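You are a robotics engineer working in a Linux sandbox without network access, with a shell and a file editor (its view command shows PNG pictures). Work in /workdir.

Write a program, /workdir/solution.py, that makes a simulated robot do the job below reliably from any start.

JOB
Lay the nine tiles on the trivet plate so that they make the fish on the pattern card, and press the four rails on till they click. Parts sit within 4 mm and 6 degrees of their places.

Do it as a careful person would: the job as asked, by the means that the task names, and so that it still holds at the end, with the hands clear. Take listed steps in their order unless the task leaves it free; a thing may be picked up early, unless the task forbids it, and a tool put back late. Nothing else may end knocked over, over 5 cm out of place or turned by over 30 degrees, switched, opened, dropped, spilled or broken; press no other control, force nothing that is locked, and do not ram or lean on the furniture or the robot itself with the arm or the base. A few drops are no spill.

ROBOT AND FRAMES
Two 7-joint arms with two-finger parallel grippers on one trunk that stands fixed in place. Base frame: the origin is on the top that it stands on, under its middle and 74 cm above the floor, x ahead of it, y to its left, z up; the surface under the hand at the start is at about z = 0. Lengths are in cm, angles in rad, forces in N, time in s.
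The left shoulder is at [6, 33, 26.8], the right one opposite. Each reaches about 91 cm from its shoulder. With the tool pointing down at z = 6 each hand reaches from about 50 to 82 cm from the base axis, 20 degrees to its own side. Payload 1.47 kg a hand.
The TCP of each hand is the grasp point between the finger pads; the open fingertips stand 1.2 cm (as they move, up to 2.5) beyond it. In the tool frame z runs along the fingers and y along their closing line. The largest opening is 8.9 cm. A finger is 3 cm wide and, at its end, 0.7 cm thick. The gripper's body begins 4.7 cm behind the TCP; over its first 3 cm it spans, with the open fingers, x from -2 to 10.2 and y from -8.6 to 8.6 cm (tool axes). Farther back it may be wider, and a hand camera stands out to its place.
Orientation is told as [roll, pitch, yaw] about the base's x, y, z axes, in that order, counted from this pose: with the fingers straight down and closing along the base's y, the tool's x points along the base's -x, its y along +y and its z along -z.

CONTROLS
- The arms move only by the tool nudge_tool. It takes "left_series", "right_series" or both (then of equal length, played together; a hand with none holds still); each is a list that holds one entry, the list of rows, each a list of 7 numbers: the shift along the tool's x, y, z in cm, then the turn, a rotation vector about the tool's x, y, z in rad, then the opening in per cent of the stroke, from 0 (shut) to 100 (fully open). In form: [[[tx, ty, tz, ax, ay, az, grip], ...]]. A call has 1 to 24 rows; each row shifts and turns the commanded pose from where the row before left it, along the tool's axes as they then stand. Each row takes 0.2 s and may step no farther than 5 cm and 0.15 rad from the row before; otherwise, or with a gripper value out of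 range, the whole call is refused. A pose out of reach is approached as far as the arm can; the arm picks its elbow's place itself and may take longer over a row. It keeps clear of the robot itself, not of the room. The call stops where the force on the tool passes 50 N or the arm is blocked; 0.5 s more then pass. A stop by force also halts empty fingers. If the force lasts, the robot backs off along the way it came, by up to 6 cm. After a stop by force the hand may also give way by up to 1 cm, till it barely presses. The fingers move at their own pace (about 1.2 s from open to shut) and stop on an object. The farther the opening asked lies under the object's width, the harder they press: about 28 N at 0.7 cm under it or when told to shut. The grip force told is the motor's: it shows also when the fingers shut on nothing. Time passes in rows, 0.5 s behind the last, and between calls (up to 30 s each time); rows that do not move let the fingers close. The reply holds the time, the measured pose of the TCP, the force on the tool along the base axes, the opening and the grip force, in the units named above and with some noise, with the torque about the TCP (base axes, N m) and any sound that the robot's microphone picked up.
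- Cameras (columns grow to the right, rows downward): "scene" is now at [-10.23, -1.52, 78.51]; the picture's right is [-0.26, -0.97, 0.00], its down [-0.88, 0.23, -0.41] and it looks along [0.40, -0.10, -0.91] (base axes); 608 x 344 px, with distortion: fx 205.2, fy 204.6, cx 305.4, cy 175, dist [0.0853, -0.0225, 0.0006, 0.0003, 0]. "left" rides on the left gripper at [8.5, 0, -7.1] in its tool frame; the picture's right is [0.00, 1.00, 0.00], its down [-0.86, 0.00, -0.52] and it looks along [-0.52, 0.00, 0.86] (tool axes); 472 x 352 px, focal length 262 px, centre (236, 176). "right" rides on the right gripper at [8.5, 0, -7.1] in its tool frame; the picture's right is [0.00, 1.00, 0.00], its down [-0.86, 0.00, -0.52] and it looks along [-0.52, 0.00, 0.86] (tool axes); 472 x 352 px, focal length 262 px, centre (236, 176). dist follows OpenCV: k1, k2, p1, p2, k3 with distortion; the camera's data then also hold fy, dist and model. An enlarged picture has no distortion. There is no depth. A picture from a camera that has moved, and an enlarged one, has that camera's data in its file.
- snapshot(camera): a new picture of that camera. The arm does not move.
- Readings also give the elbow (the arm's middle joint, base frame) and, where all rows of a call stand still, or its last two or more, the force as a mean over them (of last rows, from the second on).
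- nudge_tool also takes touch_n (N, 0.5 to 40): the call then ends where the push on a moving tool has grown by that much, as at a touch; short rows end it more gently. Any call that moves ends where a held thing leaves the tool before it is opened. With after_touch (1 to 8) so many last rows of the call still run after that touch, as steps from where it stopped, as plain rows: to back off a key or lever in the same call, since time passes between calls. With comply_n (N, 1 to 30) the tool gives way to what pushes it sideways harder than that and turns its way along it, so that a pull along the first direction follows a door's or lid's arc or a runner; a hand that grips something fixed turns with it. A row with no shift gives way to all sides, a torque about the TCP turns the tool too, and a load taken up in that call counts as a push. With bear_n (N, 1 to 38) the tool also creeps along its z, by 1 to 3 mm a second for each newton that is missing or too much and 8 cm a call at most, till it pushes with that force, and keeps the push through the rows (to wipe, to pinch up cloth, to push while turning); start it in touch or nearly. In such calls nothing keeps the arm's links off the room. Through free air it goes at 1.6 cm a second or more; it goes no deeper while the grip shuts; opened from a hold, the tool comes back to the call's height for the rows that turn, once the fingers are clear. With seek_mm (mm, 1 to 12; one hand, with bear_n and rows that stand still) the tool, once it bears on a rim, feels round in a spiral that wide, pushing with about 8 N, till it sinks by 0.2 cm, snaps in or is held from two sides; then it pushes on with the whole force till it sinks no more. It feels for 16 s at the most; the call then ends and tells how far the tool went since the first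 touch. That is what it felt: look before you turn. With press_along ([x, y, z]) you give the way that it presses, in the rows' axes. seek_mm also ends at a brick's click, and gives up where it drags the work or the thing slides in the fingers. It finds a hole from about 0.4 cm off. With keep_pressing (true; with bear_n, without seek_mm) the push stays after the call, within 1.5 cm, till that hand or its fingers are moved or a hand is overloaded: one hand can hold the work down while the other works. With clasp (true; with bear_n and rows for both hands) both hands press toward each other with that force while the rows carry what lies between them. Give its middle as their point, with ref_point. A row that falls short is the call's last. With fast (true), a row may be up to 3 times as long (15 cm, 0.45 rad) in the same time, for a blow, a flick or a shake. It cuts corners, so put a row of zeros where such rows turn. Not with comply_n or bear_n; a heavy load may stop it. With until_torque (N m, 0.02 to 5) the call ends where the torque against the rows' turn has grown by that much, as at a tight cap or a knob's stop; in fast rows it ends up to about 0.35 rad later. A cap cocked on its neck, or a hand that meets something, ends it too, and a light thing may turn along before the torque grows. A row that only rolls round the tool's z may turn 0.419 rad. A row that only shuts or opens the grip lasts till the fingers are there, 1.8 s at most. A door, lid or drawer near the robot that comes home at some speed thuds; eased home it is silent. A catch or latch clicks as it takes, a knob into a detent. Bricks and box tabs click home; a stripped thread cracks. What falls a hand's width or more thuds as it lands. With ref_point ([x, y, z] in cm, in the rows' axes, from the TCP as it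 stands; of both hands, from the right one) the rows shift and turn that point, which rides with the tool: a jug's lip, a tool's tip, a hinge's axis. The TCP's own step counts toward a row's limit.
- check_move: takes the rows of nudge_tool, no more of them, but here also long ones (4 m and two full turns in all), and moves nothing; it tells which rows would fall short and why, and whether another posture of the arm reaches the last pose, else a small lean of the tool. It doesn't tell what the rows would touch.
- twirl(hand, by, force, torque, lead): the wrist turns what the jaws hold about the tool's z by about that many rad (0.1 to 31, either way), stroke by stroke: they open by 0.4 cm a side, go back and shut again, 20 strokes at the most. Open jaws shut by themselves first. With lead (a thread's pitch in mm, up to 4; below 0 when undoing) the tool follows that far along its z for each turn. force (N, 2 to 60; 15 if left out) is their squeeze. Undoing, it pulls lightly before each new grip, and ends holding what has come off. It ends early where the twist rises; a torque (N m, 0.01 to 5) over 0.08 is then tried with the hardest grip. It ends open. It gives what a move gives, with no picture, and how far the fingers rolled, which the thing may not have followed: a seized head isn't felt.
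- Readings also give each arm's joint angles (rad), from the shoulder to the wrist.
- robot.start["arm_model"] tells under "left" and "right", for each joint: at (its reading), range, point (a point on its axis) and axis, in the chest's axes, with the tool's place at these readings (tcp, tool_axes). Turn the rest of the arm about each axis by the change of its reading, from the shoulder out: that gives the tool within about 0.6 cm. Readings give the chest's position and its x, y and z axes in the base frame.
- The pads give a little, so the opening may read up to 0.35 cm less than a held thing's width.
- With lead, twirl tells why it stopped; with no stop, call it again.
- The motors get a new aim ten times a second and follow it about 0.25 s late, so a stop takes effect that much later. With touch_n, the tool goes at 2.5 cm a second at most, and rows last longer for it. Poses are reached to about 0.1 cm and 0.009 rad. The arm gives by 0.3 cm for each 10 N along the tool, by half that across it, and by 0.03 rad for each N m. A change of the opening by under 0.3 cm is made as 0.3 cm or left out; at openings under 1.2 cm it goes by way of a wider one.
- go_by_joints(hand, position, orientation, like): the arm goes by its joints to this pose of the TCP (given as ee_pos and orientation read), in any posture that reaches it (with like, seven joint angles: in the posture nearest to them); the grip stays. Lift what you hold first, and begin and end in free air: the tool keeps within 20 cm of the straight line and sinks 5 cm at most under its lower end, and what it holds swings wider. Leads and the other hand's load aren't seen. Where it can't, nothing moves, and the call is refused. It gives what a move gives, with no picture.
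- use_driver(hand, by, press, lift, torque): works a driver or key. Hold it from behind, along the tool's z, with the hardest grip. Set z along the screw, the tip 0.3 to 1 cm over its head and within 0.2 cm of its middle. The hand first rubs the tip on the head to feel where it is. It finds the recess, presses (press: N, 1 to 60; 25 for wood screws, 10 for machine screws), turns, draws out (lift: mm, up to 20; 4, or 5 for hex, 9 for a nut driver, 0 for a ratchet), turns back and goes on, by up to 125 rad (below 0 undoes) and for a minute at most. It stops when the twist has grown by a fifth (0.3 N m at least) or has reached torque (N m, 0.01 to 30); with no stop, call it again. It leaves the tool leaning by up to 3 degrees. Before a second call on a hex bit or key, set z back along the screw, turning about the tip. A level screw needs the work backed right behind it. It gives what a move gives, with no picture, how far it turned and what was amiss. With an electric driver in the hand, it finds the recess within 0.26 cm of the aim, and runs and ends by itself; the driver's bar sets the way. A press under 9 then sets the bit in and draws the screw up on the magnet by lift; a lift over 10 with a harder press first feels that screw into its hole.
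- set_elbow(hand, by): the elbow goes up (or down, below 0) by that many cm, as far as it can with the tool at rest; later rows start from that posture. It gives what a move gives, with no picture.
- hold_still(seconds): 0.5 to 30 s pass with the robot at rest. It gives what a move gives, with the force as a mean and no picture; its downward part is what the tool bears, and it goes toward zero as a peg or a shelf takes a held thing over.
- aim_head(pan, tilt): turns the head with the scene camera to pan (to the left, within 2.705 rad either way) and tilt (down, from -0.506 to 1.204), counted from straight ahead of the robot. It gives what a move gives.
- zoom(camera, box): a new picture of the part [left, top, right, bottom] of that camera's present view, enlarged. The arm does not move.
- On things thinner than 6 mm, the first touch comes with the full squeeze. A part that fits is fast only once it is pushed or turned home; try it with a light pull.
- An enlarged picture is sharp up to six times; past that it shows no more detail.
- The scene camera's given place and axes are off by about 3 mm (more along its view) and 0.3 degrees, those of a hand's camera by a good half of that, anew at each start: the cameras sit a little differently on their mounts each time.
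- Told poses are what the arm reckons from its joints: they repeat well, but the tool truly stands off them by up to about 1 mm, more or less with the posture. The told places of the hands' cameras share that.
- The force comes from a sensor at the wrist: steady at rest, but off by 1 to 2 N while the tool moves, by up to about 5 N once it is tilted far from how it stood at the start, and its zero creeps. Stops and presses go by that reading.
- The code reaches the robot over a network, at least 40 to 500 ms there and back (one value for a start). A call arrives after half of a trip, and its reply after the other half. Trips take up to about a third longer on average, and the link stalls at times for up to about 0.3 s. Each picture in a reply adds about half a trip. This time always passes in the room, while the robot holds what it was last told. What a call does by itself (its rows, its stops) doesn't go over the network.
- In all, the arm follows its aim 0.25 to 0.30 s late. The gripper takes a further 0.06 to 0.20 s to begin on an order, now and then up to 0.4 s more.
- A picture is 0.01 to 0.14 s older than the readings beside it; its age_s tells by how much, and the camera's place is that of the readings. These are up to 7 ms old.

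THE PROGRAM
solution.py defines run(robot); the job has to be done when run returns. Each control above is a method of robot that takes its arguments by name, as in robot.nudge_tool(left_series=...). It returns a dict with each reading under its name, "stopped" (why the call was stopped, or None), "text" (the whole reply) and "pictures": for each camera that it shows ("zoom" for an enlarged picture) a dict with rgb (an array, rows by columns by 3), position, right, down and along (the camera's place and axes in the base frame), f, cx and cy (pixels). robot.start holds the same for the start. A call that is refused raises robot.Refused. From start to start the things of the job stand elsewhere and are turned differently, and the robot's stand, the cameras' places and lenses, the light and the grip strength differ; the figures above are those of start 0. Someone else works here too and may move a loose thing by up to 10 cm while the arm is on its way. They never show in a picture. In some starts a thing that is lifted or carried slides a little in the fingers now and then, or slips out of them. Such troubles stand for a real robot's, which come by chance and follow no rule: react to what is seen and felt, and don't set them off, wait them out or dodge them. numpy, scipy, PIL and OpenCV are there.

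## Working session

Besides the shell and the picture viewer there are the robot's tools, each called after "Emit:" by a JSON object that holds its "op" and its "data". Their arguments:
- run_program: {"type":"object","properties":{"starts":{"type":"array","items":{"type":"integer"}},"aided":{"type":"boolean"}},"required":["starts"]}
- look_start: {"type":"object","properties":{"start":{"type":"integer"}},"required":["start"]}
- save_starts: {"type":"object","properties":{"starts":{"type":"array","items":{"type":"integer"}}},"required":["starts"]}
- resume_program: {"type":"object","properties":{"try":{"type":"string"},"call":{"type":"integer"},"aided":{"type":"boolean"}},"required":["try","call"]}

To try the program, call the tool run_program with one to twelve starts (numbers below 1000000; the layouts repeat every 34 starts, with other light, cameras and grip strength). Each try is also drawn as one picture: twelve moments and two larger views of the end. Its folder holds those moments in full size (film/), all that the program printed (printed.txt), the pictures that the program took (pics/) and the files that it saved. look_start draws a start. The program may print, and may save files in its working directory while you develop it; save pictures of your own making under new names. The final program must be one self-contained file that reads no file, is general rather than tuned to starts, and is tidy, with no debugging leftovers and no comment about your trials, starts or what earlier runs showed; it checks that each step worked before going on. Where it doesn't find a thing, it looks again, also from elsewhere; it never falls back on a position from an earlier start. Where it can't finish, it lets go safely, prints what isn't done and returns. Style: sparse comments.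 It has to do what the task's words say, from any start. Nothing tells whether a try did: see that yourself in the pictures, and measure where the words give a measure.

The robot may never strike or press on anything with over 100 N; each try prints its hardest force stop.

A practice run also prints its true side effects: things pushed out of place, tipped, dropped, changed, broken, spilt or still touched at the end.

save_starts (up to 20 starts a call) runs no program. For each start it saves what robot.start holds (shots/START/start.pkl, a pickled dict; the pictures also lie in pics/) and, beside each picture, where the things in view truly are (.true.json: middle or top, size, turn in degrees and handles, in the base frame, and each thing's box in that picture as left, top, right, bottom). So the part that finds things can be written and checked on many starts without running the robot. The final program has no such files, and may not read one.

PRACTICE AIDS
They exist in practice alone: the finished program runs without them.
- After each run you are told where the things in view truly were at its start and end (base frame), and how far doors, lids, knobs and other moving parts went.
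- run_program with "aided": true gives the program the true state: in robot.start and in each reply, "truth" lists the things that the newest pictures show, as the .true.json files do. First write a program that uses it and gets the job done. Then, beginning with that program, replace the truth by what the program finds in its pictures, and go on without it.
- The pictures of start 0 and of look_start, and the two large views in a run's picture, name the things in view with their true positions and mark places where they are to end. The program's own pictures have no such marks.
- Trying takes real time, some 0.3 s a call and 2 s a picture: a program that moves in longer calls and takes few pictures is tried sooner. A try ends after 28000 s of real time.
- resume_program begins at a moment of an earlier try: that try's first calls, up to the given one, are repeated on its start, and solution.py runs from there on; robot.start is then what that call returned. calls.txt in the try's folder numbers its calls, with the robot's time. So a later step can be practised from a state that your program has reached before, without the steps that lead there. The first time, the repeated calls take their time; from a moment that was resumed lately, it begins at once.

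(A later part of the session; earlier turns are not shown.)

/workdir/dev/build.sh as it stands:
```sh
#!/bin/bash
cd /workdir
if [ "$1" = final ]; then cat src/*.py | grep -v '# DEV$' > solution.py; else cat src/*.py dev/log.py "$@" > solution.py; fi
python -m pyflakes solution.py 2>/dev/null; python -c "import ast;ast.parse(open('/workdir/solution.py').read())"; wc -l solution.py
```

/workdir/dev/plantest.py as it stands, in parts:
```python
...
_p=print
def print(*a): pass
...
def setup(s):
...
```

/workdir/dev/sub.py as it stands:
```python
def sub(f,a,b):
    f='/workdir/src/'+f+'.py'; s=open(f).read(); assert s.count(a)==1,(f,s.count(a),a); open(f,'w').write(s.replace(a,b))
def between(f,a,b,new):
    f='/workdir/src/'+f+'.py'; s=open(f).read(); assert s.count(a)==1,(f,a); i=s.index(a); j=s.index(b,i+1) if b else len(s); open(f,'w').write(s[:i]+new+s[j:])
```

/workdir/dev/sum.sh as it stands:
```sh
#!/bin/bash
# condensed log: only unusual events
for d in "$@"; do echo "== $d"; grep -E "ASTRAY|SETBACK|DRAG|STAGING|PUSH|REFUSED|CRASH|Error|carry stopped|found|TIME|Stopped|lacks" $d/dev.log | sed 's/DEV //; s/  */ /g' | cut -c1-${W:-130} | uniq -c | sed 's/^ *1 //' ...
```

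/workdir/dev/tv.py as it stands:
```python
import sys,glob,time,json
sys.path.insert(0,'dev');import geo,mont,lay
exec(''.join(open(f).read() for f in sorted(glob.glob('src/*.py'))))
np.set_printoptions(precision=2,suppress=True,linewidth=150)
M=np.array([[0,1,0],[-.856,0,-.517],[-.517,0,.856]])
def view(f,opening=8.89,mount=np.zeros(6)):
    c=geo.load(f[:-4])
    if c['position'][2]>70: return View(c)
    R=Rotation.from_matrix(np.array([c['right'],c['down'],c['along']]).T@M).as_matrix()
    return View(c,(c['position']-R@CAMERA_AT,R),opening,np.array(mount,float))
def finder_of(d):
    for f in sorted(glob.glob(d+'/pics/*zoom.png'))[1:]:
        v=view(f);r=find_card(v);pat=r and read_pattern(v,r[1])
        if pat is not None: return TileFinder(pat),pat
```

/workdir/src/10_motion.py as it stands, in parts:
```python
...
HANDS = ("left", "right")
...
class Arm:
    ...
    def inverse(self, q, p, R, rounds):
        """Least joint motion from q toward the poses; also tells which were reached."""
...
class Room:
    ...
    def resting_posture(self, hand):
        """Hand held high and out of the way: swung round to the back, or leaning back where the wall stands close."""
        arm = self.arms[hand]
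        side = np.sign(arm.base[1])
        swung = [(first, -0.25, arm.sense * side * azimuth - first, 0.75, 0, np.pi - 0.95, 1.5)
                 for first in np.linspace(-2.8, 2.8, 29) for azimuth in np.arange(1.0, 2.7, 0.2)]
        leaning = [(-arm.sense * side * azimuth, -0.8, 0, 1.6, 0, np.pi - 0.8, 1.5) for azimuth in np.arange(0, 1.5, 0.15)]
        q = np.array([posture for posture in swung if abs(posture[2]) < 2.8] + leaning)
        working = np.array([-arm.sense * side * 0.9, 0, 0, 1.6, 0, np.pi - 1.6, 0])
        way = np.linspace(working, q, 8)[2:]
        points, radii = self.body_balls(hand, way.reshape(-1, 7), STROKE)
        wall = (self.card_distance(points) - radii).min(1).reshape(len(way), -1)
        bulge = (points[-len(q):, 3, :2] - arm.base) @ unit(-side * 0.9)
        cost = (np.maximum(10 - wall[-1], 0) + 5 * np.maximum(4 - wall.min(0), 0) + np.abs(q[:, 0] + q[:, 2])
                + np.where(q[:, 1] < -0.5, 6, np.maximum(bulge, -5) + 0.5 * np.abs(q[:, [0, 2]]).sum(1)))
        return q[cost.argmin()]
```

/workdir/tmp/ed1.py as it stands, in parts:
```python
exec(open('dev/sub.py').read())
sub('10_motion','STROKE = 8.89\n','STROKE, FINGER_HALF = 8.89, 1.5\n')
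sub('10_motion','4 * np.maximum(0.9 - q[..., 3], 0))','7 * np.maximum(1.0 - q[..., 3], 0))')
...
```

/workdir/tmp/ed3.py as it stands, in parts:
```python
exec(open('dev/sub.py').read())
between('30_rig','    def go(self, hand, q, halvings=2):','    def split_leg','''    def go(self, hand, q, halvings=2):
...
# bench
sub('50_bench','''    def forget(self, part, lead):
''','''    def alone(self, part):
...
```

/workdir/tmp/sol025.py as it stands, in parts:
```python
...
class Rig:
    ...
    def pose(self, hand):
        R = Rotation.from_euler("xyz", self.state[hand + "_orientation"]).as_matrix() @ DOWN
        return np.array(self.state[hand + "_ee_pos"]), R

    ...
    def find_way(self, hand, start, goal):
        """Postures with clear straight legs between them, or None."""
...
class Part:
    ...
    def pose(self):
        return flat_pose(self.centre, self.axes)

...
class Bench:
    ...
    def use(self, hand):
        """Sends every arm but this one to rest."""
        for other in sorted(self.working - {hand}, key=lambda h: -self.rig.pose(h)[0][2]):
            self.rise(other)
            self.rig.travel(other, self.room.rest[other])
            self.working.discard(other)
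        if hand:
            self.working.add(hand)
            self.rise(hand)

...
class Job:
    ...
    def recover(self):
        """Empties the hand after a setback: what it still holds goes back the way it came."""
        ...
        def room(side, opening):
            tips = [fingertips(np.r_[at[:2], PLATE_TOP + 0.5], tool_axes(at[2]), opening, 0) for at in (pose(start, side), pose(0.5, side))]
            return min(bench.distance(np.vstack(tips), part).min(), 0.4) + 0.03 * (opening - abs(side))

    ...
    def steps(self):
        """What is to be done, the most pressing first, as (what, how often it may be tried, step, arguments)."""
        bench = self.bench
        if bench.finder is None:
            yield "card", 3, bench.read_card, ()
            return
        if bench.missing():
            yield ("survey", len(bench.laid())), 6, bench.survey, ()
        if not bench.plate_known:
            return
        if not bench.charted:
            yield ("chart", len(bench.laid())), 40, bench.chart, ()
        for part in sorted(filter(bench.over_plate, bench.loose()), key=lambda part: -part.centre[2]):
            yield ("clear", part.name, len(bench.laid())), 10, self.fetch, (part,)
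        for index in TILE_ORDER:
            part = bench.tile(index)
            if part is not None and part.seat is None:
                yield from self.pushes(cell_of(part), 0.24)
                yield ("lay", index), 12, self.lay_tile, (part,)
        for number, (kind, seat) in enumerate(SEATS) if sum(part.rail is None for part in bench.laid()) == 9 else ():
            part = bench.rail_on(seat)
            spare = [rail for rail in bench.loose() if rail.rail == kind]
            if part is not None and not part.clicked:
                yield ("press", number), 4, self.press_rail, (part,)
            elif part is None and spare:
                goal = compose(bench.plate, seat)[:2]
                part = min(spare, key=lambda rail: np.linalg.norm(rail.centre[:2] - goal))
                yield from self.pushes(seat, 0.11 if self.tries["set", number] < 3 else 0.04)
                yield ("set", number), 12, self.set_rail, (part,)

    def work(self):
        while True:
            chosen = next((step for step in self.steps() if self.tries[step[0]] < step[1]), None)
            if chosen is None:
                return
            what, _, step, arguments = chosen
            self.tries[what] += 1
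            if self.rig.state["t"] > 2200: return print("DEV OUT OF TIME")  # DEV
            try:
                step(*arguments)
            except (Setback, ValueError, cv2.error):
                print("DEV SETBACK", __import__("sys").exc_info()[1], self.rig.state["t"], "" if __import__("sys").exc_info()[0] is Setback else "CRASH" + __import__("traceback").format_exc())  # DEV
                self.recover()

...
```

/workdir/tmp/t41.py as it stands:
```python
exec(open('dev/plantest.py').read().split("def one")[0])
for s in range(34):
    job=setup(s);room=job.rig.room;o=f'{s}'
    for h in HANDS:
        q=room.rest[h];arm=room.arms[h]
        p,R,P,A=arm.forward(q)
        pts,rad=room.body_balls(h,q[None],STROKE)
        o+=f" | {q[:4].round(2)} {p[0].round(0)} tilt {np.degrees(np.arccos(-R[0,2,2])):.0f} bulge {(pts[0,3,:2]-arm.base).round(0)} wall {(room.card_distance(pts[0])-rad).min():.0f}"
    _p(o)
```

```bash
cd /workdir && python - <<'EOF'
exec(open('dev/sub.py').read())
sub('10_motion','''(first, -0.25, arm.sense * side * azimuth - first, 0.75, 0, np.pi - 0.95, 1.5)''','''(first, -0.2, arm.sense * side * azimuth - first, 0.7, 0, np.pi - 0.9, 1.5)''')
sub('60_job','''yield ("lay", index), 12,''','''yield ("lay", index), 16,''')
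sub('60_job','''yield ("set", number), 12,''','''yield ("set", number), 16,''')
between('60_job','''            except (Setback, ValueError, cv2.error):''','''                self.recover()''','''            except (Setback, ValueError, cv2.error) as setback:
                print(f"Setback: {setback}.")
                print("DEV SETBACK", setback, self.rig.state["t"], "" if type(setback) is Setback else "CRASH" + __import__("traceback").format_exc())  # DEV
''')
sub('50_bench','''            self.working.discard(other)
''','''            self.working.discard(other)
            print("DEV REST", other, self.room.joints[other].round(2)) if np.abs(self.room.joints[other] - self.room.rest[other]).max() > 0.3 else 0  # DEV
''')
EOF
sed -i 's/ASTRAY|SETBACK/REST|ASTRAY|SETBACK/' dev/sum.sh
dev/build.sh; python tmp/t41.py | head -5
cat > tmp/t42.py <<'EOF'
exec(open('dev/plantest.py').read().split("def one")[0])
def one(s):
    job=setup(s);rig=job.rig;room=rig.room;o=f'{s}'
    for h in HANDS:
        arm=room.arms[h];p,R=rig.pose(h)
        room.joints[h]=arm.inverse(room.joints[h][None],np.r_[p[:2],max(p[2],46)],R,30)[0][0]
    for h in HANDS:
        t0=time.time();w=rig.find_way(h,room.joints[h],room.rest[h]);o+=f' {h} {w and len(w)} {time.time()-t0:.1f}s'
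        room.joints[h]=room.rest[h]
    return o
with mp.Pool(2) as p:
    for o in p.imap(one,range(34)): _p(o)
EOF
python tmp/t42.py
```

```text
2079 solution.py
0 | [ 0.6 -0.8  0.   1.6] [14. 28. 56.] tilt 0 bulge [-8. -4.] wall 10 | [ 1.6 -0.2 -2.6  0.7] [ 24. -68.  58.] tilt 6 bulge [-7. -1.] wall 52
1 | [ 1.6 -0.2 -2.6  0.7] [24. 68. 58.] tilt 6 bulge [-7.  1.] wall 51 | [ 0.6 -0.8  0.   1.6] [ 14. -28.  56.] tilt 0 bulge [-8.  4.] wall 7
2 | [ 1.6 -0.2 -2.6  0.7] [24. 68. 58.] tilt 6 bulge [-7.  1.] wall 42 | [ 1.6 -0.2 -2.6  0.7] [ 24. -68.  58.] tilt 6 bulge [-7. -1.] wall 37
3 | [ 1.6 -0.2 -2.6  0.7] [24. 68. 58.] tilt 6 bulge [-7.  1.] wall 37 | [ 1.6 -0.2 -2.6  0.7] [ 24. -68.  58.] tilt 6 bulge [-7. -1.] wall 33
4 | [ 1.6 -0.2 -2.6  0.7] [24. 68. 58.] tilt 6 bulge [-7.  1.] wall 35 | [ 1.6 -0.2 -2.6  0.7] [ 24. -68.  58.] tilt 6 bulge [-7. -1.] wall 37
0 left 2 0.0s right 2 0.0s
1 left 2 0.0s right 2 0.0s
2 left 2 0.0s right 2 0.0s
3 left 2 0.0s right 2 0.0s
4 left 2 0.0s right 2 0.0s
5 left 2 0.0s right 2 0.0s
6 left 2 0.0s right 2 0.0s
7 left 2 0.0s right 2 0.0s
8 left 2 0.0s right 2 0.0s
9 left 2 0.0s right 2 0.0s
10 left 2 0.0s right 2 0.0s
11 left 2 0.0s right 2 0.0s
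12 left 2 0.0s right 2 0.0s
13 left 2 0.0s right 2 0.0s
14 left 2 0.0s right 2 0.0s
15 left 2 0.0s right 2 0.0s
16 left 2 0.0s right 2 0.0s
17 left 2 0.0s right 2 0.0s
18 left 2 0.0s right 2 0.0s
19 left 2 0.0s right 2 0.0s
20 left 2 0.0s right 2 0.0s
21 left 2 0.0s right 2 0.0s
22 left 2 0.0s right 2 0.0s
23 left 2 0.0s right 2 0.0s
24 left 2 0.0s right 2 0.0s
25 left 2 0.0s right 2 0.0s
26 left 2 0.0s right 2 0.0s
27 left 2 0.0s right 2 0.0s
28 left 2 0.0s right 2 0.0s
29 left 2 0.0s right 2 0.0s
30 left 2 0.0s right 2 0.0s
31 left 2 0.0s right 2 0.0s
32 left 2 0.0s right 2 0.0s
33 left 2 0.0s right 2 0.0s
```

Emit:
{"op": "run_program", "data": {"starts": [68,71,72,93,82,69,77,80,95,100,78,73]}}

```text
start 68: the program ran to its end; ended at 739 s after 417 calls; force stops 0; side effects: none; picture: runs/027_start68/film.png
truly, at the start (base frame, cm): trivet plate middle [30.7, -26.0, 1.0], turned 136.0 degrees; sgraffito tile middle [50.3, -41.4, 0.6], turned 135.0 degrees; sgraffito tile middle [-6.6, -6.4, 0.6], turned 109.0 degrees; sgraffito tile middle [6.1, -9.2, 0.6], turned 139.0 degrees; sgraffito tile middle [59.5, -47.5, 0.6], turned 56.0 degrees; sgraffito tile middle [12.9, -19.7, 0.6], turned -97.0 degrees; sgraffito tile middle [49.1, -14.2, 0.6], turned 87.0 degrees; sgraffito tile middle [54.2, -33.3, 0.6], turned 93.0 degrees; sgraffito tile middle [23.0, -8.1, 0.6], turned -120.0 degrees; sgraffito tile middle [37.8, -2.9, 0.6], turned -107.0 degrees; long rail middle [14.5, 19.2, 0.6], turned 3.0 degrees; short rail middle [27.0, 7.9, 0.6], turned 102.0 degrees; long rail middle [63.7, -33.0, 0.6], turned -46.0 degrees; short rail middle [72.9, -22.8, 0.6], turned 140.0 degrees; pattern card middle [60.0, 3.4, 13.3], turned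 -45.0 degrees
truly, at the end (base frame, cm): trivet plate middle [30.7, -26.0, 1.0], turned 136.0 degrees; sgraffito tile middle [32.0, -31.8, 1.5], turned 136.0 degrees; sgraffito tile middle [28.5, -28.3, 1.5], turned 136.0 degrees; sgraffito tile middle [24.8, -24.8, 1.5], turned 136.0 degrees; sgraffito tile middle [35.5, -28.2, 1.5], turned 136.0 degrees; sgraffito tile middle [31.9, -24.7, 1.5], turned 136.0 degrees; sgraffito tile middle [28.3, -21.2, 1.5], turned 136.0 degrees; sgraffito tile middle [39.0, -24.6, 1.5], turned 136.0 degrees; sgraffito tile middle [35.4, -21.1, 1.5], turned 136.0 degrees; sgraffito tile middle [31.8, -17.6, 1.5], turned 136.0 degrees; long rail middle [25.8, -31.0, 1.5], turned 136.0 degrees; short rail middle [25.6, -18.6, 1.5], turned 136.0 degrees; long rail middle [38.0, -18.4, 1.5], turned -44.0 degrees; short rail middle [38.2, -30.7, 1.5], turned 136.0 degrees
The fish is laid and the four rails are pressed on.

start 71: the program ran to its end; ended at 998 s after 548 calls; force stops 0; side effects: none; picture: runs/027_start71/film.png
truly, at the start (base frame, cm): trivet plate middle [29.8, 26.6, 1.0], turned -92.0 degrees; sgraffito tile middle [22.1, -14.4, 0.6], turned 81.0 degrees; sgraffito tile middle [20.9, 67.4, 0.6], turned 147.0 degrees; sgraffito tile middle [-0.5, 50.7, 0.6], turned -93.0 degrees; sgraffito tile middle [22.5, 0.6, 0.6], turned -69.0 degrees; sgraffito tile middle [19.0, 45.5, 0.6], turned 49.0 degrees; sgraffito tile middle [24.7, 11.1, 0.6], turned 15.0 degrees; sgraffito tile middle [2.5, 12.7, 0.6], turned -31.0 degrees; sgraffito tile middle [29.0, 43.7, 0.6], turned 60.0 degrees; sgraffito tile middle [19.8, 58.2, 0.6], turned 155.0 degrees; long rail middle [47.0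, 43.0, 0.6], turned 87.0 degrees; short rail middle [39.1, 46.3, 0.6], turned 28.0 degrees; long rail middle [45.6, -12.6, 0.6], turned -14.0 degrees; short rail middle [42.1, 0.4, 0.6], turned 141.0 degrees; pattern card middle [60.4, 24.8, 13.3], turned -90.0 degrees
truly, at the end (base frame, cm): trivet plate middle [29.8, 26.6, 1.0], turned -92.0 degrees; sgraffito tile middle [33.1, 31.5, 1.5], turned -92.0 degrees; sgraffito tile middle [32.9, 26.5, 1.5], turned -92.0 degrees; sgraffito tile middle [32.8, 21.5, 1.5], turned -93.0 degrees; sgraffito tile middle [28.1, 31.7, 1.5], turned -92.0 degrees; sgraffito tile middle [27.9, 26.7, 1.5], turned -92.0 degrees; sgraffito tile middle [27.7, 21.7, 1.5], turned -91.0 degrees; sgraffito tile middle [23.1, 32.0, 1.5], turned -92.0 degrees; sgraffito tile middle [22.9, 27.0, 1.5], turned -92.0 degrees; sgraffito tile middle [22.7, 22.0, 1.5], turned -91.0 degrees; long rail middle [19.3, 27.0, 1.5], turned 88.0 degrees; short rail middle [28.4, 35.4, 1.5], turned -92.0 degrees; long rail middle [36.8, 26.3, 1.5], turned -92.0 degrees; short rail middle [27.6, 17.9, 1.5], turned 88.0 degrees
Setback: tile 6 is not in the fingers.
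The fish is laid and the four rails are pressed on.

start 72: the program ran to its end; ended at 1203 s after 648 calls; force stops 0; side effects: none; picture: runs/027_start72/film.png
truly, at the start (base frame, cm): trivet plate middle [33.7, 3.8, 1.0], turned -107.0 degrees; sgraffito tile middle [12.1, -0.5, 0.6], turned -41.0 degrees; sgraffito tile middle [3.4, 19.5, 0.6], turned 147.0 degrees; sgraffito tile middle [22.1, 25.1, 0.6], turned 93.0 degrees; sgraffito tile middle [30.4, -21.2, 0.6], turned -113.0 degrees; sgraffito tile middle [14.1, 17.6, 0.6], turned 43.0 degrees; sgraffito tile middle [19.0, -16.0, 0.6], turned 88.0 degrees; sgraffito tile middle [27.1, -29.7, 0.6], turned 151.0 degrees; sgraffito tile middle [36.5, 24.9, 0.6], turned 163.0 degrees; long rail middle [37.3, 46.6, 0.6], turned -42.0 degrees; short rail middle [51.3, 30.7, 0.6], turned 115.0 degrees; long rail middle [36.5, -21.9, 0.6], turned -91.0 degrees; short rail middle [42.5, -25.8, 0.6], turned -172.0 degrees; pattern card middle [61.1, 3.0, 13.3], turned -89.0 degrees
truly, at the end (base frame, cm): trivet plate middle [33.7, 3.8, 1.0], turned -107.0 degrees; sgraffito tile middle [38.2, 7.8, 1.5], turned -107.0 degrees; sgraffito tile middle [36.7, 3.0, 1.5], turned -107.0 degrees; sgraffito tile middle [35.4, -1.8, 1.5], turned -107.0 degrees; sgraffito tile middle [33.4, 9.3, 1.5], turned -107.0 degrees; sgraffito tile middle [31.9, 4.5, 1.5], turned -107.0 degrees; sgraffito tile middle [30.6, -0.3, 1.5], turned -107.0 degrees; sgraffito tile middle [28.7, 10.8, 1.5], turned -107.0 degrees; sgraffito tile middle [27.2, 6.0, 1.5], turned -107.0 degrees; sgraffito tile middle [25.8, 1.1, 1.5], turned -107.0 degrees; long rail middle [40.3, 1.8, 1.5], turned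 -107.0 degrees; short rail middle [34.6, 12.7, 1.5], turned 73.0 degrees; long rail middle [23.6, 7.0, 1.5], turned -107.0 degrees; short rail middle [29.4, -4.0, 1.5], turned -107.0 degrees
Setback: tile 4 is not in the fingers.
Setback: tile 6 is not in the fingers.
Setback: a short rail is not in the fingers.
Setback: a short rail is not in the fingers.
Setback: a long rail is not in the fingers.
Setback: a long rail is not in the fingers.
The fish is laid and the four rails are pressed on.

start 93: the program ran to its end; ended at 1014 s after 606 calls; force stops 0; side effects: none; picture: runs/027_start93/film.png
truly, at the start (base frame, cm): trivet plate middle [33.9, -12.8, 1.0], turned -89.0 degrees; sgraffito tile middle [0.3, -22.0, 0.6], turned 175.0 degrees; sgraffito tile middle [2.9, 19.1, 0.6], turned 34.0 degrees; sgraffito tile middle [20.5, 6.0, 0.6], turned -178.0 degrees; sgraffito tile middle [29.6, 3.3, 0.6], turned -156.0 degrees; sgraffito tile middle [29.1, -36.1, 0.6], turned -135.0 degrees; sgraffito tile middle [26.8, -27.4, 0.6], turned -85.0 degrees; sgraffito tile middle [49.7, 19.5, 0.6], turned 40.0 degrees; sgraffito tile middle [27.2, 21.2, 0.6], turned -134.0 degrees; long rail middle [38.1, 8.7, 0.6], turned -91.0 degrees; short rail middle [42.5, 9.0, 0.6], turned 0.0 degrees; long rail middle [36.7, -40.8, 0.6], turned -90.0 degrees; short rail middle [51.6, -44.2, 0.6], turned 53.0 degrees; pattern card middle [58.1, -11.3, 13.3], turned -91.0 degrees
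truly, at the end (base frame, cm): trivet plate middle [33.9, -12.8, 1.0], turned -89.0 degrees; sgraffito tile middle [37.0, -7.6, 1.5], turned -89.0 degrees; sgraffito tile middle [37.1, -12.6, 1.5], turned -89.0 degrees; sgraffito tile middle [37.1, -17.6, 1.5], turned -89.0 degrees; sgraffito tile middle [32.0, -7.6, 1.5], turned -89.0 degrees; sgraffito tile middle [32.1, -12.7, 1.5], turned -89.0 degrees; sgraffito tile middle [32.1, -17.7, 1.5], turned -89.0 degrees; sgraffito tile middle [27.0, -7.7, 1.5], turned -89.0 degrees; sgraffito tile middle [27.1, -12.7, 1.5], turned -89.0 degrees; sgraffito tile middle [27.1, -17.7, 1.5], turned -89.0 degrees; long rail middle [23.3, -12.9, 1.5], turned -89.0 degrees; short rail middle [32.0, -4.0, 1.5], turned 91.0 degrees; long rail middle [40.8, -12.7, 1.5], turned -89.0 degrees; short rail middle [32.2, -21.5, 1.5], turned -90.0 degrees
Setback: tile 5 does not sit well in the fingers.
Setback: tile 5 does not sit well in the fingers.
Setback: tile 5 does not sit well in the fingers.
Setback: tile 5 does not sit well in the fingers.
Setback: tile 5 does not sit well in the fingers.
Setback: tile 5 does not sit well in the fingers.
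Setback: tile 7 is not in the fingers.
Setback: a short rail is not in the fingers.
The fish is laid and the four rails are pressed on.

start 82: the program ran to its end; ended at 720 s after 372 calls; force stops 0; side effects: none; picture: runs/027_start82/film.png
truly, at the start (base frame, cm): trivet plate middle [42.8, 15.5, 1.0], turned 45.0 degrees; sgraffito tile middle [25.0, 10.9, 0.6], turned 91.0 degrees; sgraffito tile middle [41.6, 39.5, 0.6], turned 38.0 degrees; sgraffito tile middle [52.5, 40.5, 0.6], turned -33.0 degrees; sgraffito tile middle [19.6, 3.4, 0.6], turned -34.0 degrees; sgraffito tile middle [41.7, 59.9, 0.6], turned -86.0 degrees; sgraffito tile middle [29.4, 33.4, 0.6], turned 72.0 degrees; sgraffito tile middle [15.2, 21.9, 0.6], turned -46.0 degrees; sgraffito tile middle [55.0, 56.4, 0.6], turned -139.0 degrees; sgraffito tile middle [55.2, 28.2, 0.6], turned 94.0 degrees; long rail middle [65.5, 49.0, 0.6], turned -144.0 degrees; short rail middle [74.1, 26.8, 0.6], turned -174.0 degrees; long rail middle [22.1, -3.1, 0.6], turned -134.0 degrees; short rail middle [24.8, -11.6, 0.6], turned -22.0 degrees; pattern card middle [57.5, -5.2, 13.3], turned -132.0 degrees
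truly, at the end (base frame, cm): trivet plate middle [42.8, 15.5, 1.0], turned 45.0 degrees; sgraffito tile middle [37.0, 14.3, 1.5], turned 45.0 degrees; sgraffito tile middle [40.7, 17.8, 1.5], turned 44.0 degrees; sgraffito tile middle [44.2, 21.4, 1.5], turned 44.0 degrees; sgraffito tile middle [40.6, 10.7, 1.5], turned 44.0 degrees; sgraffito tile middle [44.2, 14.3, 1.5], turned 44.0 degrees; sgraffito tile middle [47.7, 17.8, 1.5], turned 44.0 degrees; sgraffito tile middle [44.1, 7.1, 1.5], turned 44.0 degrees; sgraffito tile middle [47.7, 10.7, 1.5], turned 44.0 degrees; sgraffito tile middle [51.2, 14.2, 1.5], turned 44.0 degrees; long rail middle [38.0, 20.5, 1.5], turned -136.0 degrees; short rail middle [50.3, 20.4, 1.5], turned -135.0 degrees; long rail middle [50.2, 8.0, 1.5], turned -135.0 degrees; short rail middle [37.9, 8.1, 1.5], turned 44.0 degrees
The fish is laid and the four rails are pressed on.

start 69: the program ran to its end; ended at 684 s after 408 calls; force stops 0; side effects: none; picture: runs/027_start69/film.png
truly, at the start (base frame, cm): trivet plate middle [42.3, 13.6, 1.0], turned -133.0 degrees; sgraffito tile middle [20.2, 24.9, 0.6], turned 56.0 degrees; sgraffito tile middle [55.7, 28.3, 0.6], turned -160.0 degrees; sgraffito tile middle [62.2, 54.4, 0.6], turned 97.0 degrees; sgraffito tile middle [13.6, -0.8, 0.6], turned -6.0 degrees; sgraffito tile middle [47.1, 36.4, 0.6], turned 147.0 degrees; sgraffito tile middle [9.8, 21.8, 0.6], turned 1.0 degrees; sgraffito tile middle [32.4, -17.1, 0.6], turned -172.0 degrees; sgraffito tile middle [37.2, 40.6, 0.6], turned 39.0 degrees; sgraffito tile middle [46.7, 49.0, 0.6], turned -40.0 degrees; long rail middle [68.1, 49.9, 0.6], turned -132.0 degrees;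 short rail middle [72.1, 37.9, 0.6], turned 4.0 degrees; long rail middle [24.9, -5.3, 0.6], turned 53.0 degrees; short rail middle [33.6, -5.4, 0.6], turned -39.0 degrees; pattern card middle [60.4, -2.2, 13.3], turned -137.0 degrees
truly, at the end (base frame, cm): trivet plate middle [42.3, 13.6, 1.0], turned -133.0 degrees; sgraffito tile middle [48.2, 15.1, 1.5], turned -133.0 degrees; sgraffito tile middle [44.8, 11.4, 1.5], turned -134.0 degrees; sgraffito tile middle [41.3, 7.8, 1.5], turned -133.0 degrees; sgraffito tile middle [44.6, 18.5, 1.5], turned -133.0 degrees; sgraffito tile middle [41.1, 14.9, 1.5], turned -133.0 degrees; sgraffito tile middle [37.7, 11.2, 1.5], turned -133.0 degrees; sgraffito tile middle [40.9, 21.9, 1.5], turned -133.0 degrees; sgraffito tile middle [37.4, 18.2, 1.5], turned -133.0 degrees; sgraffito tile middle [33.9, 14.6, 1.5], turned -133.0 degrees; long rail middle [47.4, 8.9, 1.5], turned -133.0 degrees; short rail middle [35.0, 8.5, 1.5], turned 47.0 degrees; long rail middle [34.6, 20.9, 1.5], turned 47.0 degrees; short rail middle [47.0, 21.2, 1.5], turned -133.0 degrees
Setback: tile 1 is not in the fingers.
Setback: a long rail is not in the fingers.
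The fish is laid and the four rails are pressed on.

start 77: the program ran to its end; ended at 742 s after 431 calls; force stops 0; side effects: none; picture: runs/027_start77/film.png
truly, at the start (base frame, cm): trivet plate middle [41.5, -15.1, 1.0], turned -53.0 degrees; sgraffito tile middle [42.4, -51.8, 0.6], turned 33.0 degrees; sgraffito tile middle [11.0, -4.9, 0.6], turned 177.0 degrees; sgraffito tile middle [25.1, -5.9, 0.6], turned -62.0 degrees; sgraffito tile middle [54.5, -40.9, 0.6], turned 174.0 degrees; sgraffito tile middle [21.4, -20.0, 0.6], turned -48.0 degrees; sgraffito tile middle [59.6, -21.5, 0.6], turned 11.0 degrees; sgraffito tile middle [33.5, -38.5, 0.6], turned -12.0 degrees; sgraffito tile middle [9.5, 7.6, 0.6], turned 112.0 degrees; sgraffito tile middle [22.7, -34.9, 0.6], turned 117.0 degrees; long rail middle [23.5, 7.4, 0.6], turned -46.0 degrees; short rail middle [27.6, 12.4, 0.6], turned -124.0 degrees; long rail middle [49.0, -34.7, 0.6], turned -126.0 degrees; short rail middle [63.7, -38.5, 0.6], turned 37.0 degrees; pattern card middle [63.1, -2.5, 13.3], turned -44.0 degrees
truly, at the end (base frame, cm): trivet plate middle [41.5, -15.1, 1.0], turned -53.0 degrees; sgraffito tile middle [41.1, -9.2, 1.5], turned -53.0 degrees; sgraffito tile middle [44.2, -13.2, 1.5], turned -53.0 degrees; sgraffito tile middle [47.2, -17.2, 1.5], turned -53.0 degrees; sgraffito tile middle [37.2, -12.2, 1.5], turned -53.0 degrees; sgraffito tile middle [40.2, -16.2, 1.5], turned -53.0 degrees; sgraffito tile middle [43.2, -20.2, 1.5], turned -53.0 degrees; sgraffito tile middle [33.1, -15.1, 1.5], turned -53.0 degrees; sgraffito tile middle [36.1, -19.1, 1.5], turned -53.0 degrees; sgraffito tile middle [39.1, -23.1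, 1.5], turned -53.0 degrees; long rail middle [47.1, -10.9, 1.5], turned -53.0 degrees; short rail middle [34.8, -9.2, 1.5], turned -53.0 degrees; long rail middle [33.1, -21.4, 1.5], turned -53.0 degrees; short rail middle [45.4, -23.1, 1.5], turned -53.0 degrees
Setback: tile 1 is not in the fingers.
Setback: tile 1 is not in the fingers.
Setback: a long rail does not go onto its pins.
The fish is laid and the four rails are pressed on.

start 80: the program ran to its end; ended at 874 s after 508 calls; force stops 0; side effects: none; picture: runs/027_start80/film.png
truly, at the start (base frame, cm): trivet plate middle [36.0, 17.9, 1.0], turned 51.0 degrees; sgraffito tile middle [22.2, 34.2, 0.6], turned -102.0 degrees; sgraffito tile middle [66.6, 29.5, 0.6], turned -170.0 degrees; sgraffito tile middle [30.1, 54.1, 0.6], turned -94.0 degrees; sgraffito tile middle [-3.3, 23.5, 0.6], turned 113.0 degrees; sgraffito tile middle [44.4, 41.5, 0.6], turned -49.0 degrees; sgraffito tile middle [24.9, -15.6, 0.6], turned -6.0 degrees; sgraffito tile middle [17.9, 9.6, 0.6], turned -179.0 degrees; sgraffito tile middle [41.5, 50.5, 0.6], turned 65.0 degrees; sgraffito tile middle [21.6, 46.0, 0.6], turned 156.0 degrees; long rail middle [52.7, 33.0, 0.6], turned -166.0 degrees; short rail middle [65.2, 43.7, 0.6], turned -130.0 degrees; long rail middle [19.4, -0.3, 0.6], turned -123.0 degrees; short rail middle [18.6, -9.6, 0.6], turned 136.0 degrees; pattern card middle [54.4, -2.3, 13.3], turned -136.0 degrees
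truly, at the end (base frame, cm): trivet plate middle [36.0, 17.9, 1.0], turned 51.0 degrees; sgraffito tile middle [30.3, 16.0, 1.5], turned 51.0 degrees; sgraffito tile middle [33.5, 19.9, 1.5], turned 51.0 degrees; sgraffito tile middle [36.6, 23.8, 1.5], turned 51.0 degrees; sgraffito tile middle [34.2, 12.8, 1.5], turned 51.0 degrees; sgraffito tile middle [37.4, 16.7, 1.5], turned 51.0 degrees; sgraffito tile middle [40.5, 20.7, 1.5], turned 51.0 degrees; sgraffito tile middle [38.1, 9.7, 1.5], turned 51.0 degrees; sgraffito tile middle [41.3, 13.5, 1.5], turned 51.0 degrees; sgraffito tile middle [44.5, 17.5, 1.5], turned 50.0 degrees; long rail middle [44.2, 11.3, 1.5], turned -129.0 degrees; short rail middle [42.9, 23.6, 1.5], turned -129.0 degrees; long rail middle [30.6, 22.3, 1.5], turned -129.0 degrees; short rail middle [31.9, 10.0, 1.5], turned -129.0 degrees
Setback: tile 1 is not in the fingers.
Setback: tile 1 is not where it was seen.
Setback: tile 1 is not where it was seen.
Setback: tile 1 is not where it was seen.
The fish is laid and the four rails are pressed on.

start 95: the program ran to its end; ended at 978 s after 454 calls; force stops 0; side effects: none; picture: runs/027_start95/film.png
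truly, at the start (base frame, cm): trivet plate middle [30.9, -16.1, 1.0], turned -110.0 degrees; sgraffito tile middle [23.2, -44.1, 0.6], turned -81.0 degrees; sgraffito tile middle [27.2, 3.2, 0.6], turned -75.0 degrees; sgraffito tile middle [48.0, 13.4, 0.6], turned -69.0 degrees; sgraffito tile middle [27.3, -52.3, 0.6], turned -35.0 degrees; sgraffito tile middle [15.5, 1.9, 0.6], turned 84.0 degrees; sgraffito tile middle [8.6, -6.4, 0.6], turned 163.0 degrees; sgraffito tile middle [29.8, 12.8, 0.6], turned 106.0 degrees; sgraffito tile middle [12.7, 12.2, 0.6], turned 63.0 degrees; long rail middle [24.2, 23.5, 0.6], turned -2.0 degrees; short rail middle [40.0, 3.2, 0.6], turned -71.0 degrees; long rail middle [35.3, -41.7, 0.6], turned -95.0 degrees; short rail middle [43.0, -44.1, 0.6], turned 0.0 degrees; pattern card middle [60.5, -14.4, 13.3], turned -88.0 degrees
truly, at the end (base frame, cm): trivet plate middle [30.9, -16.1, 1.0], turned -110.0 degrees; sgraffito tile middle [35.7, -12.6, 1.5], turned -110.0 degrees; sgraffito tile middle [33.9, -17.3, 1.5], turned -110.0 degrees; sgraffito tile middle [32.2, -22.0, 1.5], turned -110.0 degrees; sgraffito tile middle [30.9, -10.9, 1.5], turned -110.0 degrees; sgraffito tile middle [29.2, -15.6, 1.5], turned -110.0 degrees; sgraffito tile middle [27.5, -20.3, 1.5], turned -110.0 degrees; sgraffito tile middle [26.2, -9.2, 1.5], turned -110.0 degrees; sgraffito tile middle [24.5, -13.9, 1.5], turned -110.0 degrees; sgraffito tile middle [22.8, -18.6, 1.5], turned -110.0 degrees; long rail middle [37.4, -18.5, 1.5], turned 70.0 degrees; short rail middle [32.2, -7.3, 1.5], turned -110.0 degrees; long rail middle [21.0, -12.5, 1.5], turned 70.0 degrees; short rail middle [26.2, -23.7, 1.5], turned 70.0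 degrees
The fish is laid and the four rails are pressed on.

start 100: the program ran to its end; ended at 931 s after 438 calls; force stops 0; side effects: none; picture: runs/027_start100/film.png
truly, at the start (base frame, cm): trivet plate middle [23.7, -26.0, 1.0], turned 88.0 degrees; sgraffito tile middle [11.5, -46.0, 0.6], turned 46.0 degrees; sgraffito tile middle [31.2, 0.3, 0.6], turned 13.0 degrees; sgraffito tile middle [21.4, 18.8, 0.6], turned 98.0 degrees; sgraffito tile middle [41.5, -30.9, 0.6], turned -171.0 degrees; sgraffito tile middle [27.3, -10.4, 0.6], turned 156.0 degrees; sgraffito tile middle [23.4, -53.0, 0.6], turned 79.0 degrees; sgraffito tile middle [23.0, -42.1, 0.6], turned 112.0 degrees; sgraffito tile middle [16.6, 4.9, 0.6], turned -153.0 degrees; sgraffito tile middle [47.1, 18.1, 0.6], turned -150.0 degrees; long rail middle [37.2, 1.9, 0.6], turned -92.0 degrees; short rail middle [51.2, 5.3, 0.6], turned 133.0 degrees; long rail middle [38.8, -53.4, 0.6], turned 69.0 degrees; short rail middle [51.9, -53.9, 0.6], turned 126.0 degrees; pattern card middle [64.0, -24.6, 13.3], turned -85.0 degrees
truly, at the end (base frame, cm): trivet plate middle [23.8, -26.0, 1.0], turned 88.0 degrees; sgraffito tile middle [20.4, -31.0, 1.5], turned 88.0 degrees; sgraffito tile middle [20.7, -25.9, 1.5], turned 88.0 degrees; sgraffito tile middle [20.7, -20.9, 1.5], turned 88.0 degrees; sgraffito tile middle [25.4, -31.1, 1.5], turned 88.0 degrees; sgraffito tile middle [25.7, -26.1, 1.5], turned 88.0 degrees; sgraffito tile middle [25.8, -21.1, 1.5], turned 88.0 degrees; sgraffito tile middle [30.4, -31.3, 1.5], turned 88.0 degrees; sgraffito tile middle [30.7, -26.3, 1.5], turned 88.0 degrees; sgraffito tile middle [30.8, -21.2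, 1.5], turned 88.0 degrees; long rail middle [16.8, -25.8, 1.5], turned -92.0 degrees; short rail middle [25.8, -17.3, 1.5], turned 88.0 degrees; long rail middle [34.3, -26.3, 1.5], turned 88.0 degrees; short rail middle [25.3, -34.8, 1.5], turned 88.0 degrees
The fish is laid and the four rails are pressed on.

start 78: the program ran to its end; ended at 847 s after 450 calls; force stops 0; side effects: none; picture: runs/027_start78/film.png
truly, at the start (base frame, cm): trivet plate middle [35.8, -20.0, 1.0], turned -90.0 degrees; sgraffito tile middle [29.4, 4.4, 0.6], turned 115.0 degrees; sgraffito tile middle [28.3, 17.9, 0.6], turned 44.0 degrees; sgraffito tile middle [35.1, -42.7, 0.6], turned 28.0 degrees; sgraffito tile middle [25.1, -4.7, 0.6], turned 98.0 degrees; sgraffito tile middle [34.3, -59.4, 0.6], turned 34.0 degrees; sgraffito tile middle [17.0, -23.7, 0.6], turned -172.0 degrees; sgraffito tile middle [9.6, 2.2, 0.6], turned 28.0 degrees; sgraffito tile middle [16.6, -9.2, 0.6], turned 58.0 degrees; long rail middle [38.8, 16.0, 0.6], turned -96.0 degrees; short rail middle [57.6, 5.7, 0.6], turned -72.0 degrees; long rail middle [35.0, -34.1, 0.6], turned -10.0 degrees; short rail middle [43.4, -47.1, 0.6], turned -18.0 degrees; pattern card middle [64.5, -24.1, 13.3], turned -85.0 degrees
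truly, at the end (base frame, cm): trivet plate middle [35.8, -20.0, 1.0], turned -90.0 degrees; sgraffito tile middle [38.8, -15.0, 1.5], turned -90.0 degrees; sgraffito tile middle [38.8, -20.0, 1.5], turned -90.0 degrees; sgraffito tile middle [39.0, -25.1, 1.5], turned -90.0 degrees; sgraffito tile middle [33.8, -14.9, 1.5], turned -90.0 degrees; sgraffito tile middle [33.8, -19.9, 1.5], turned -90.0 degrees; sgraffito tile middle [33.9, -24.9, 1.5], turned -89.0 degrees; sgraffito tile middle [28.8, -15.0, 1.5], turned -90.0 degrees; sgraffito tile middle [28.8, -20.1, 1.5], turned -90.0 degrees; sgraffito tile middle [28.9, -25.1, 1.5], turned -89.0 degrees; long rail middle [42.8, -20.0, 1.5], turned -90.0 degrees; short rail middle [34.0, -11.2, 1.5], turned -90.0 degrees; long rail middle [25.3, -20.0, 1.5], turned -90.0 degrees; short rail middle [34.0, -28.7, 1.5], turned -90.0 degrees
The fish is laid and the four rails are pressed on.

start 73: the program ran to its end; ended at 712 s after 382 calls; force stops 0; side effects: none; picture: runs/027_start73/film.png
truly, at the start (base frame, cm): trivet plate middle [38.9, -19.3, 1.0], turned 172.0 degrees; sgraffito tile middle [28.1, -52.4, 0.6], turned 131.0 degrees; sgraffito tile middle [24.4, -0.5, 0.6], turned -77.0 degrees; sgraffito tile middle [18.6, 8.2, 0.6], turned 117.0 degrees; sgraffito tile middle [16.3, -23.8, 0.6], turned 90.0 degrees; sgraffito tile middle [29.7, 18.6, 0.6], turned -178.0 degrees; sgraffito tile middle [29.7, -37.6, 0.6], turned -179.0 degrees; sgraffito tile middle [21.2, -43.3, 0.6], turned 107.0 degrees; sgraffito tile middle [21.0, -15.1, 0.6], turned 111.0 degrees; sgraffito tile middle [33.4, 5.6, 0.6], turned -172.0 degrees; long rail middle [40.4, 8.1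, 0.6], turned -89.0 degrees; short rail middle [46.0, 9.5, 0.6], turned -3.0 degrees; long rail middle [42.0, -45.9, 0.6], turned -84.0 degrees; short rail middle [47.7, -42.3, 0.6], turned -5.0 degrees; pattern card middle [63.9, -19.1, 13.3], turned -92.0 degrees
truly, at the end (base frame, cm): trivet plate middle [38.9, -19.3, 1.0], turned 172.0 degrees; sgraffito tile middle [43.5, -23.2, 1.5], turned 172.0 degrees; sgraffito tile middle [38.5, -22.4, 1.5], turned 172.0 degrees; sgraffito tile middle [33.5, -21.7, 1.5], turned 172.0 degrees; sgraffito tile middle [44.2, -18.2, 1.5], turned 171.0 degrees; sgraffito tile middle [39.2, -17.5, 1.5], turned 172.0 degrees; sgraffito tile middle [34.3, -16.8, 1.5], turned 172.0 degrees; sgraffito tile middle [44.9, -13.2, 1.5], turned 172.0 degrees; sgraffito tile middle [39.9, -12.5, 1.5], turned 172.0 degrees; sgraffito tile middle [35.0, -11.8, 1.5], turned 172.0 degrees; long rail middle [40.5, -8.8, 1.5], turned -8.0 degrees; short rail middle [30.6, -16.2, 1.5], turned -9.0 degrees; long rail middle [37.9, -26.1, 1.5], turned -8.0 degrees; short rail middle [47.9, -18.8, 1.5], turned -8.0 degrees
Setback: tile 1 is not in the fingers.
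Setback: tile 7 is not in the fingers.
The fish is laid and the four rails are pressed on.
```

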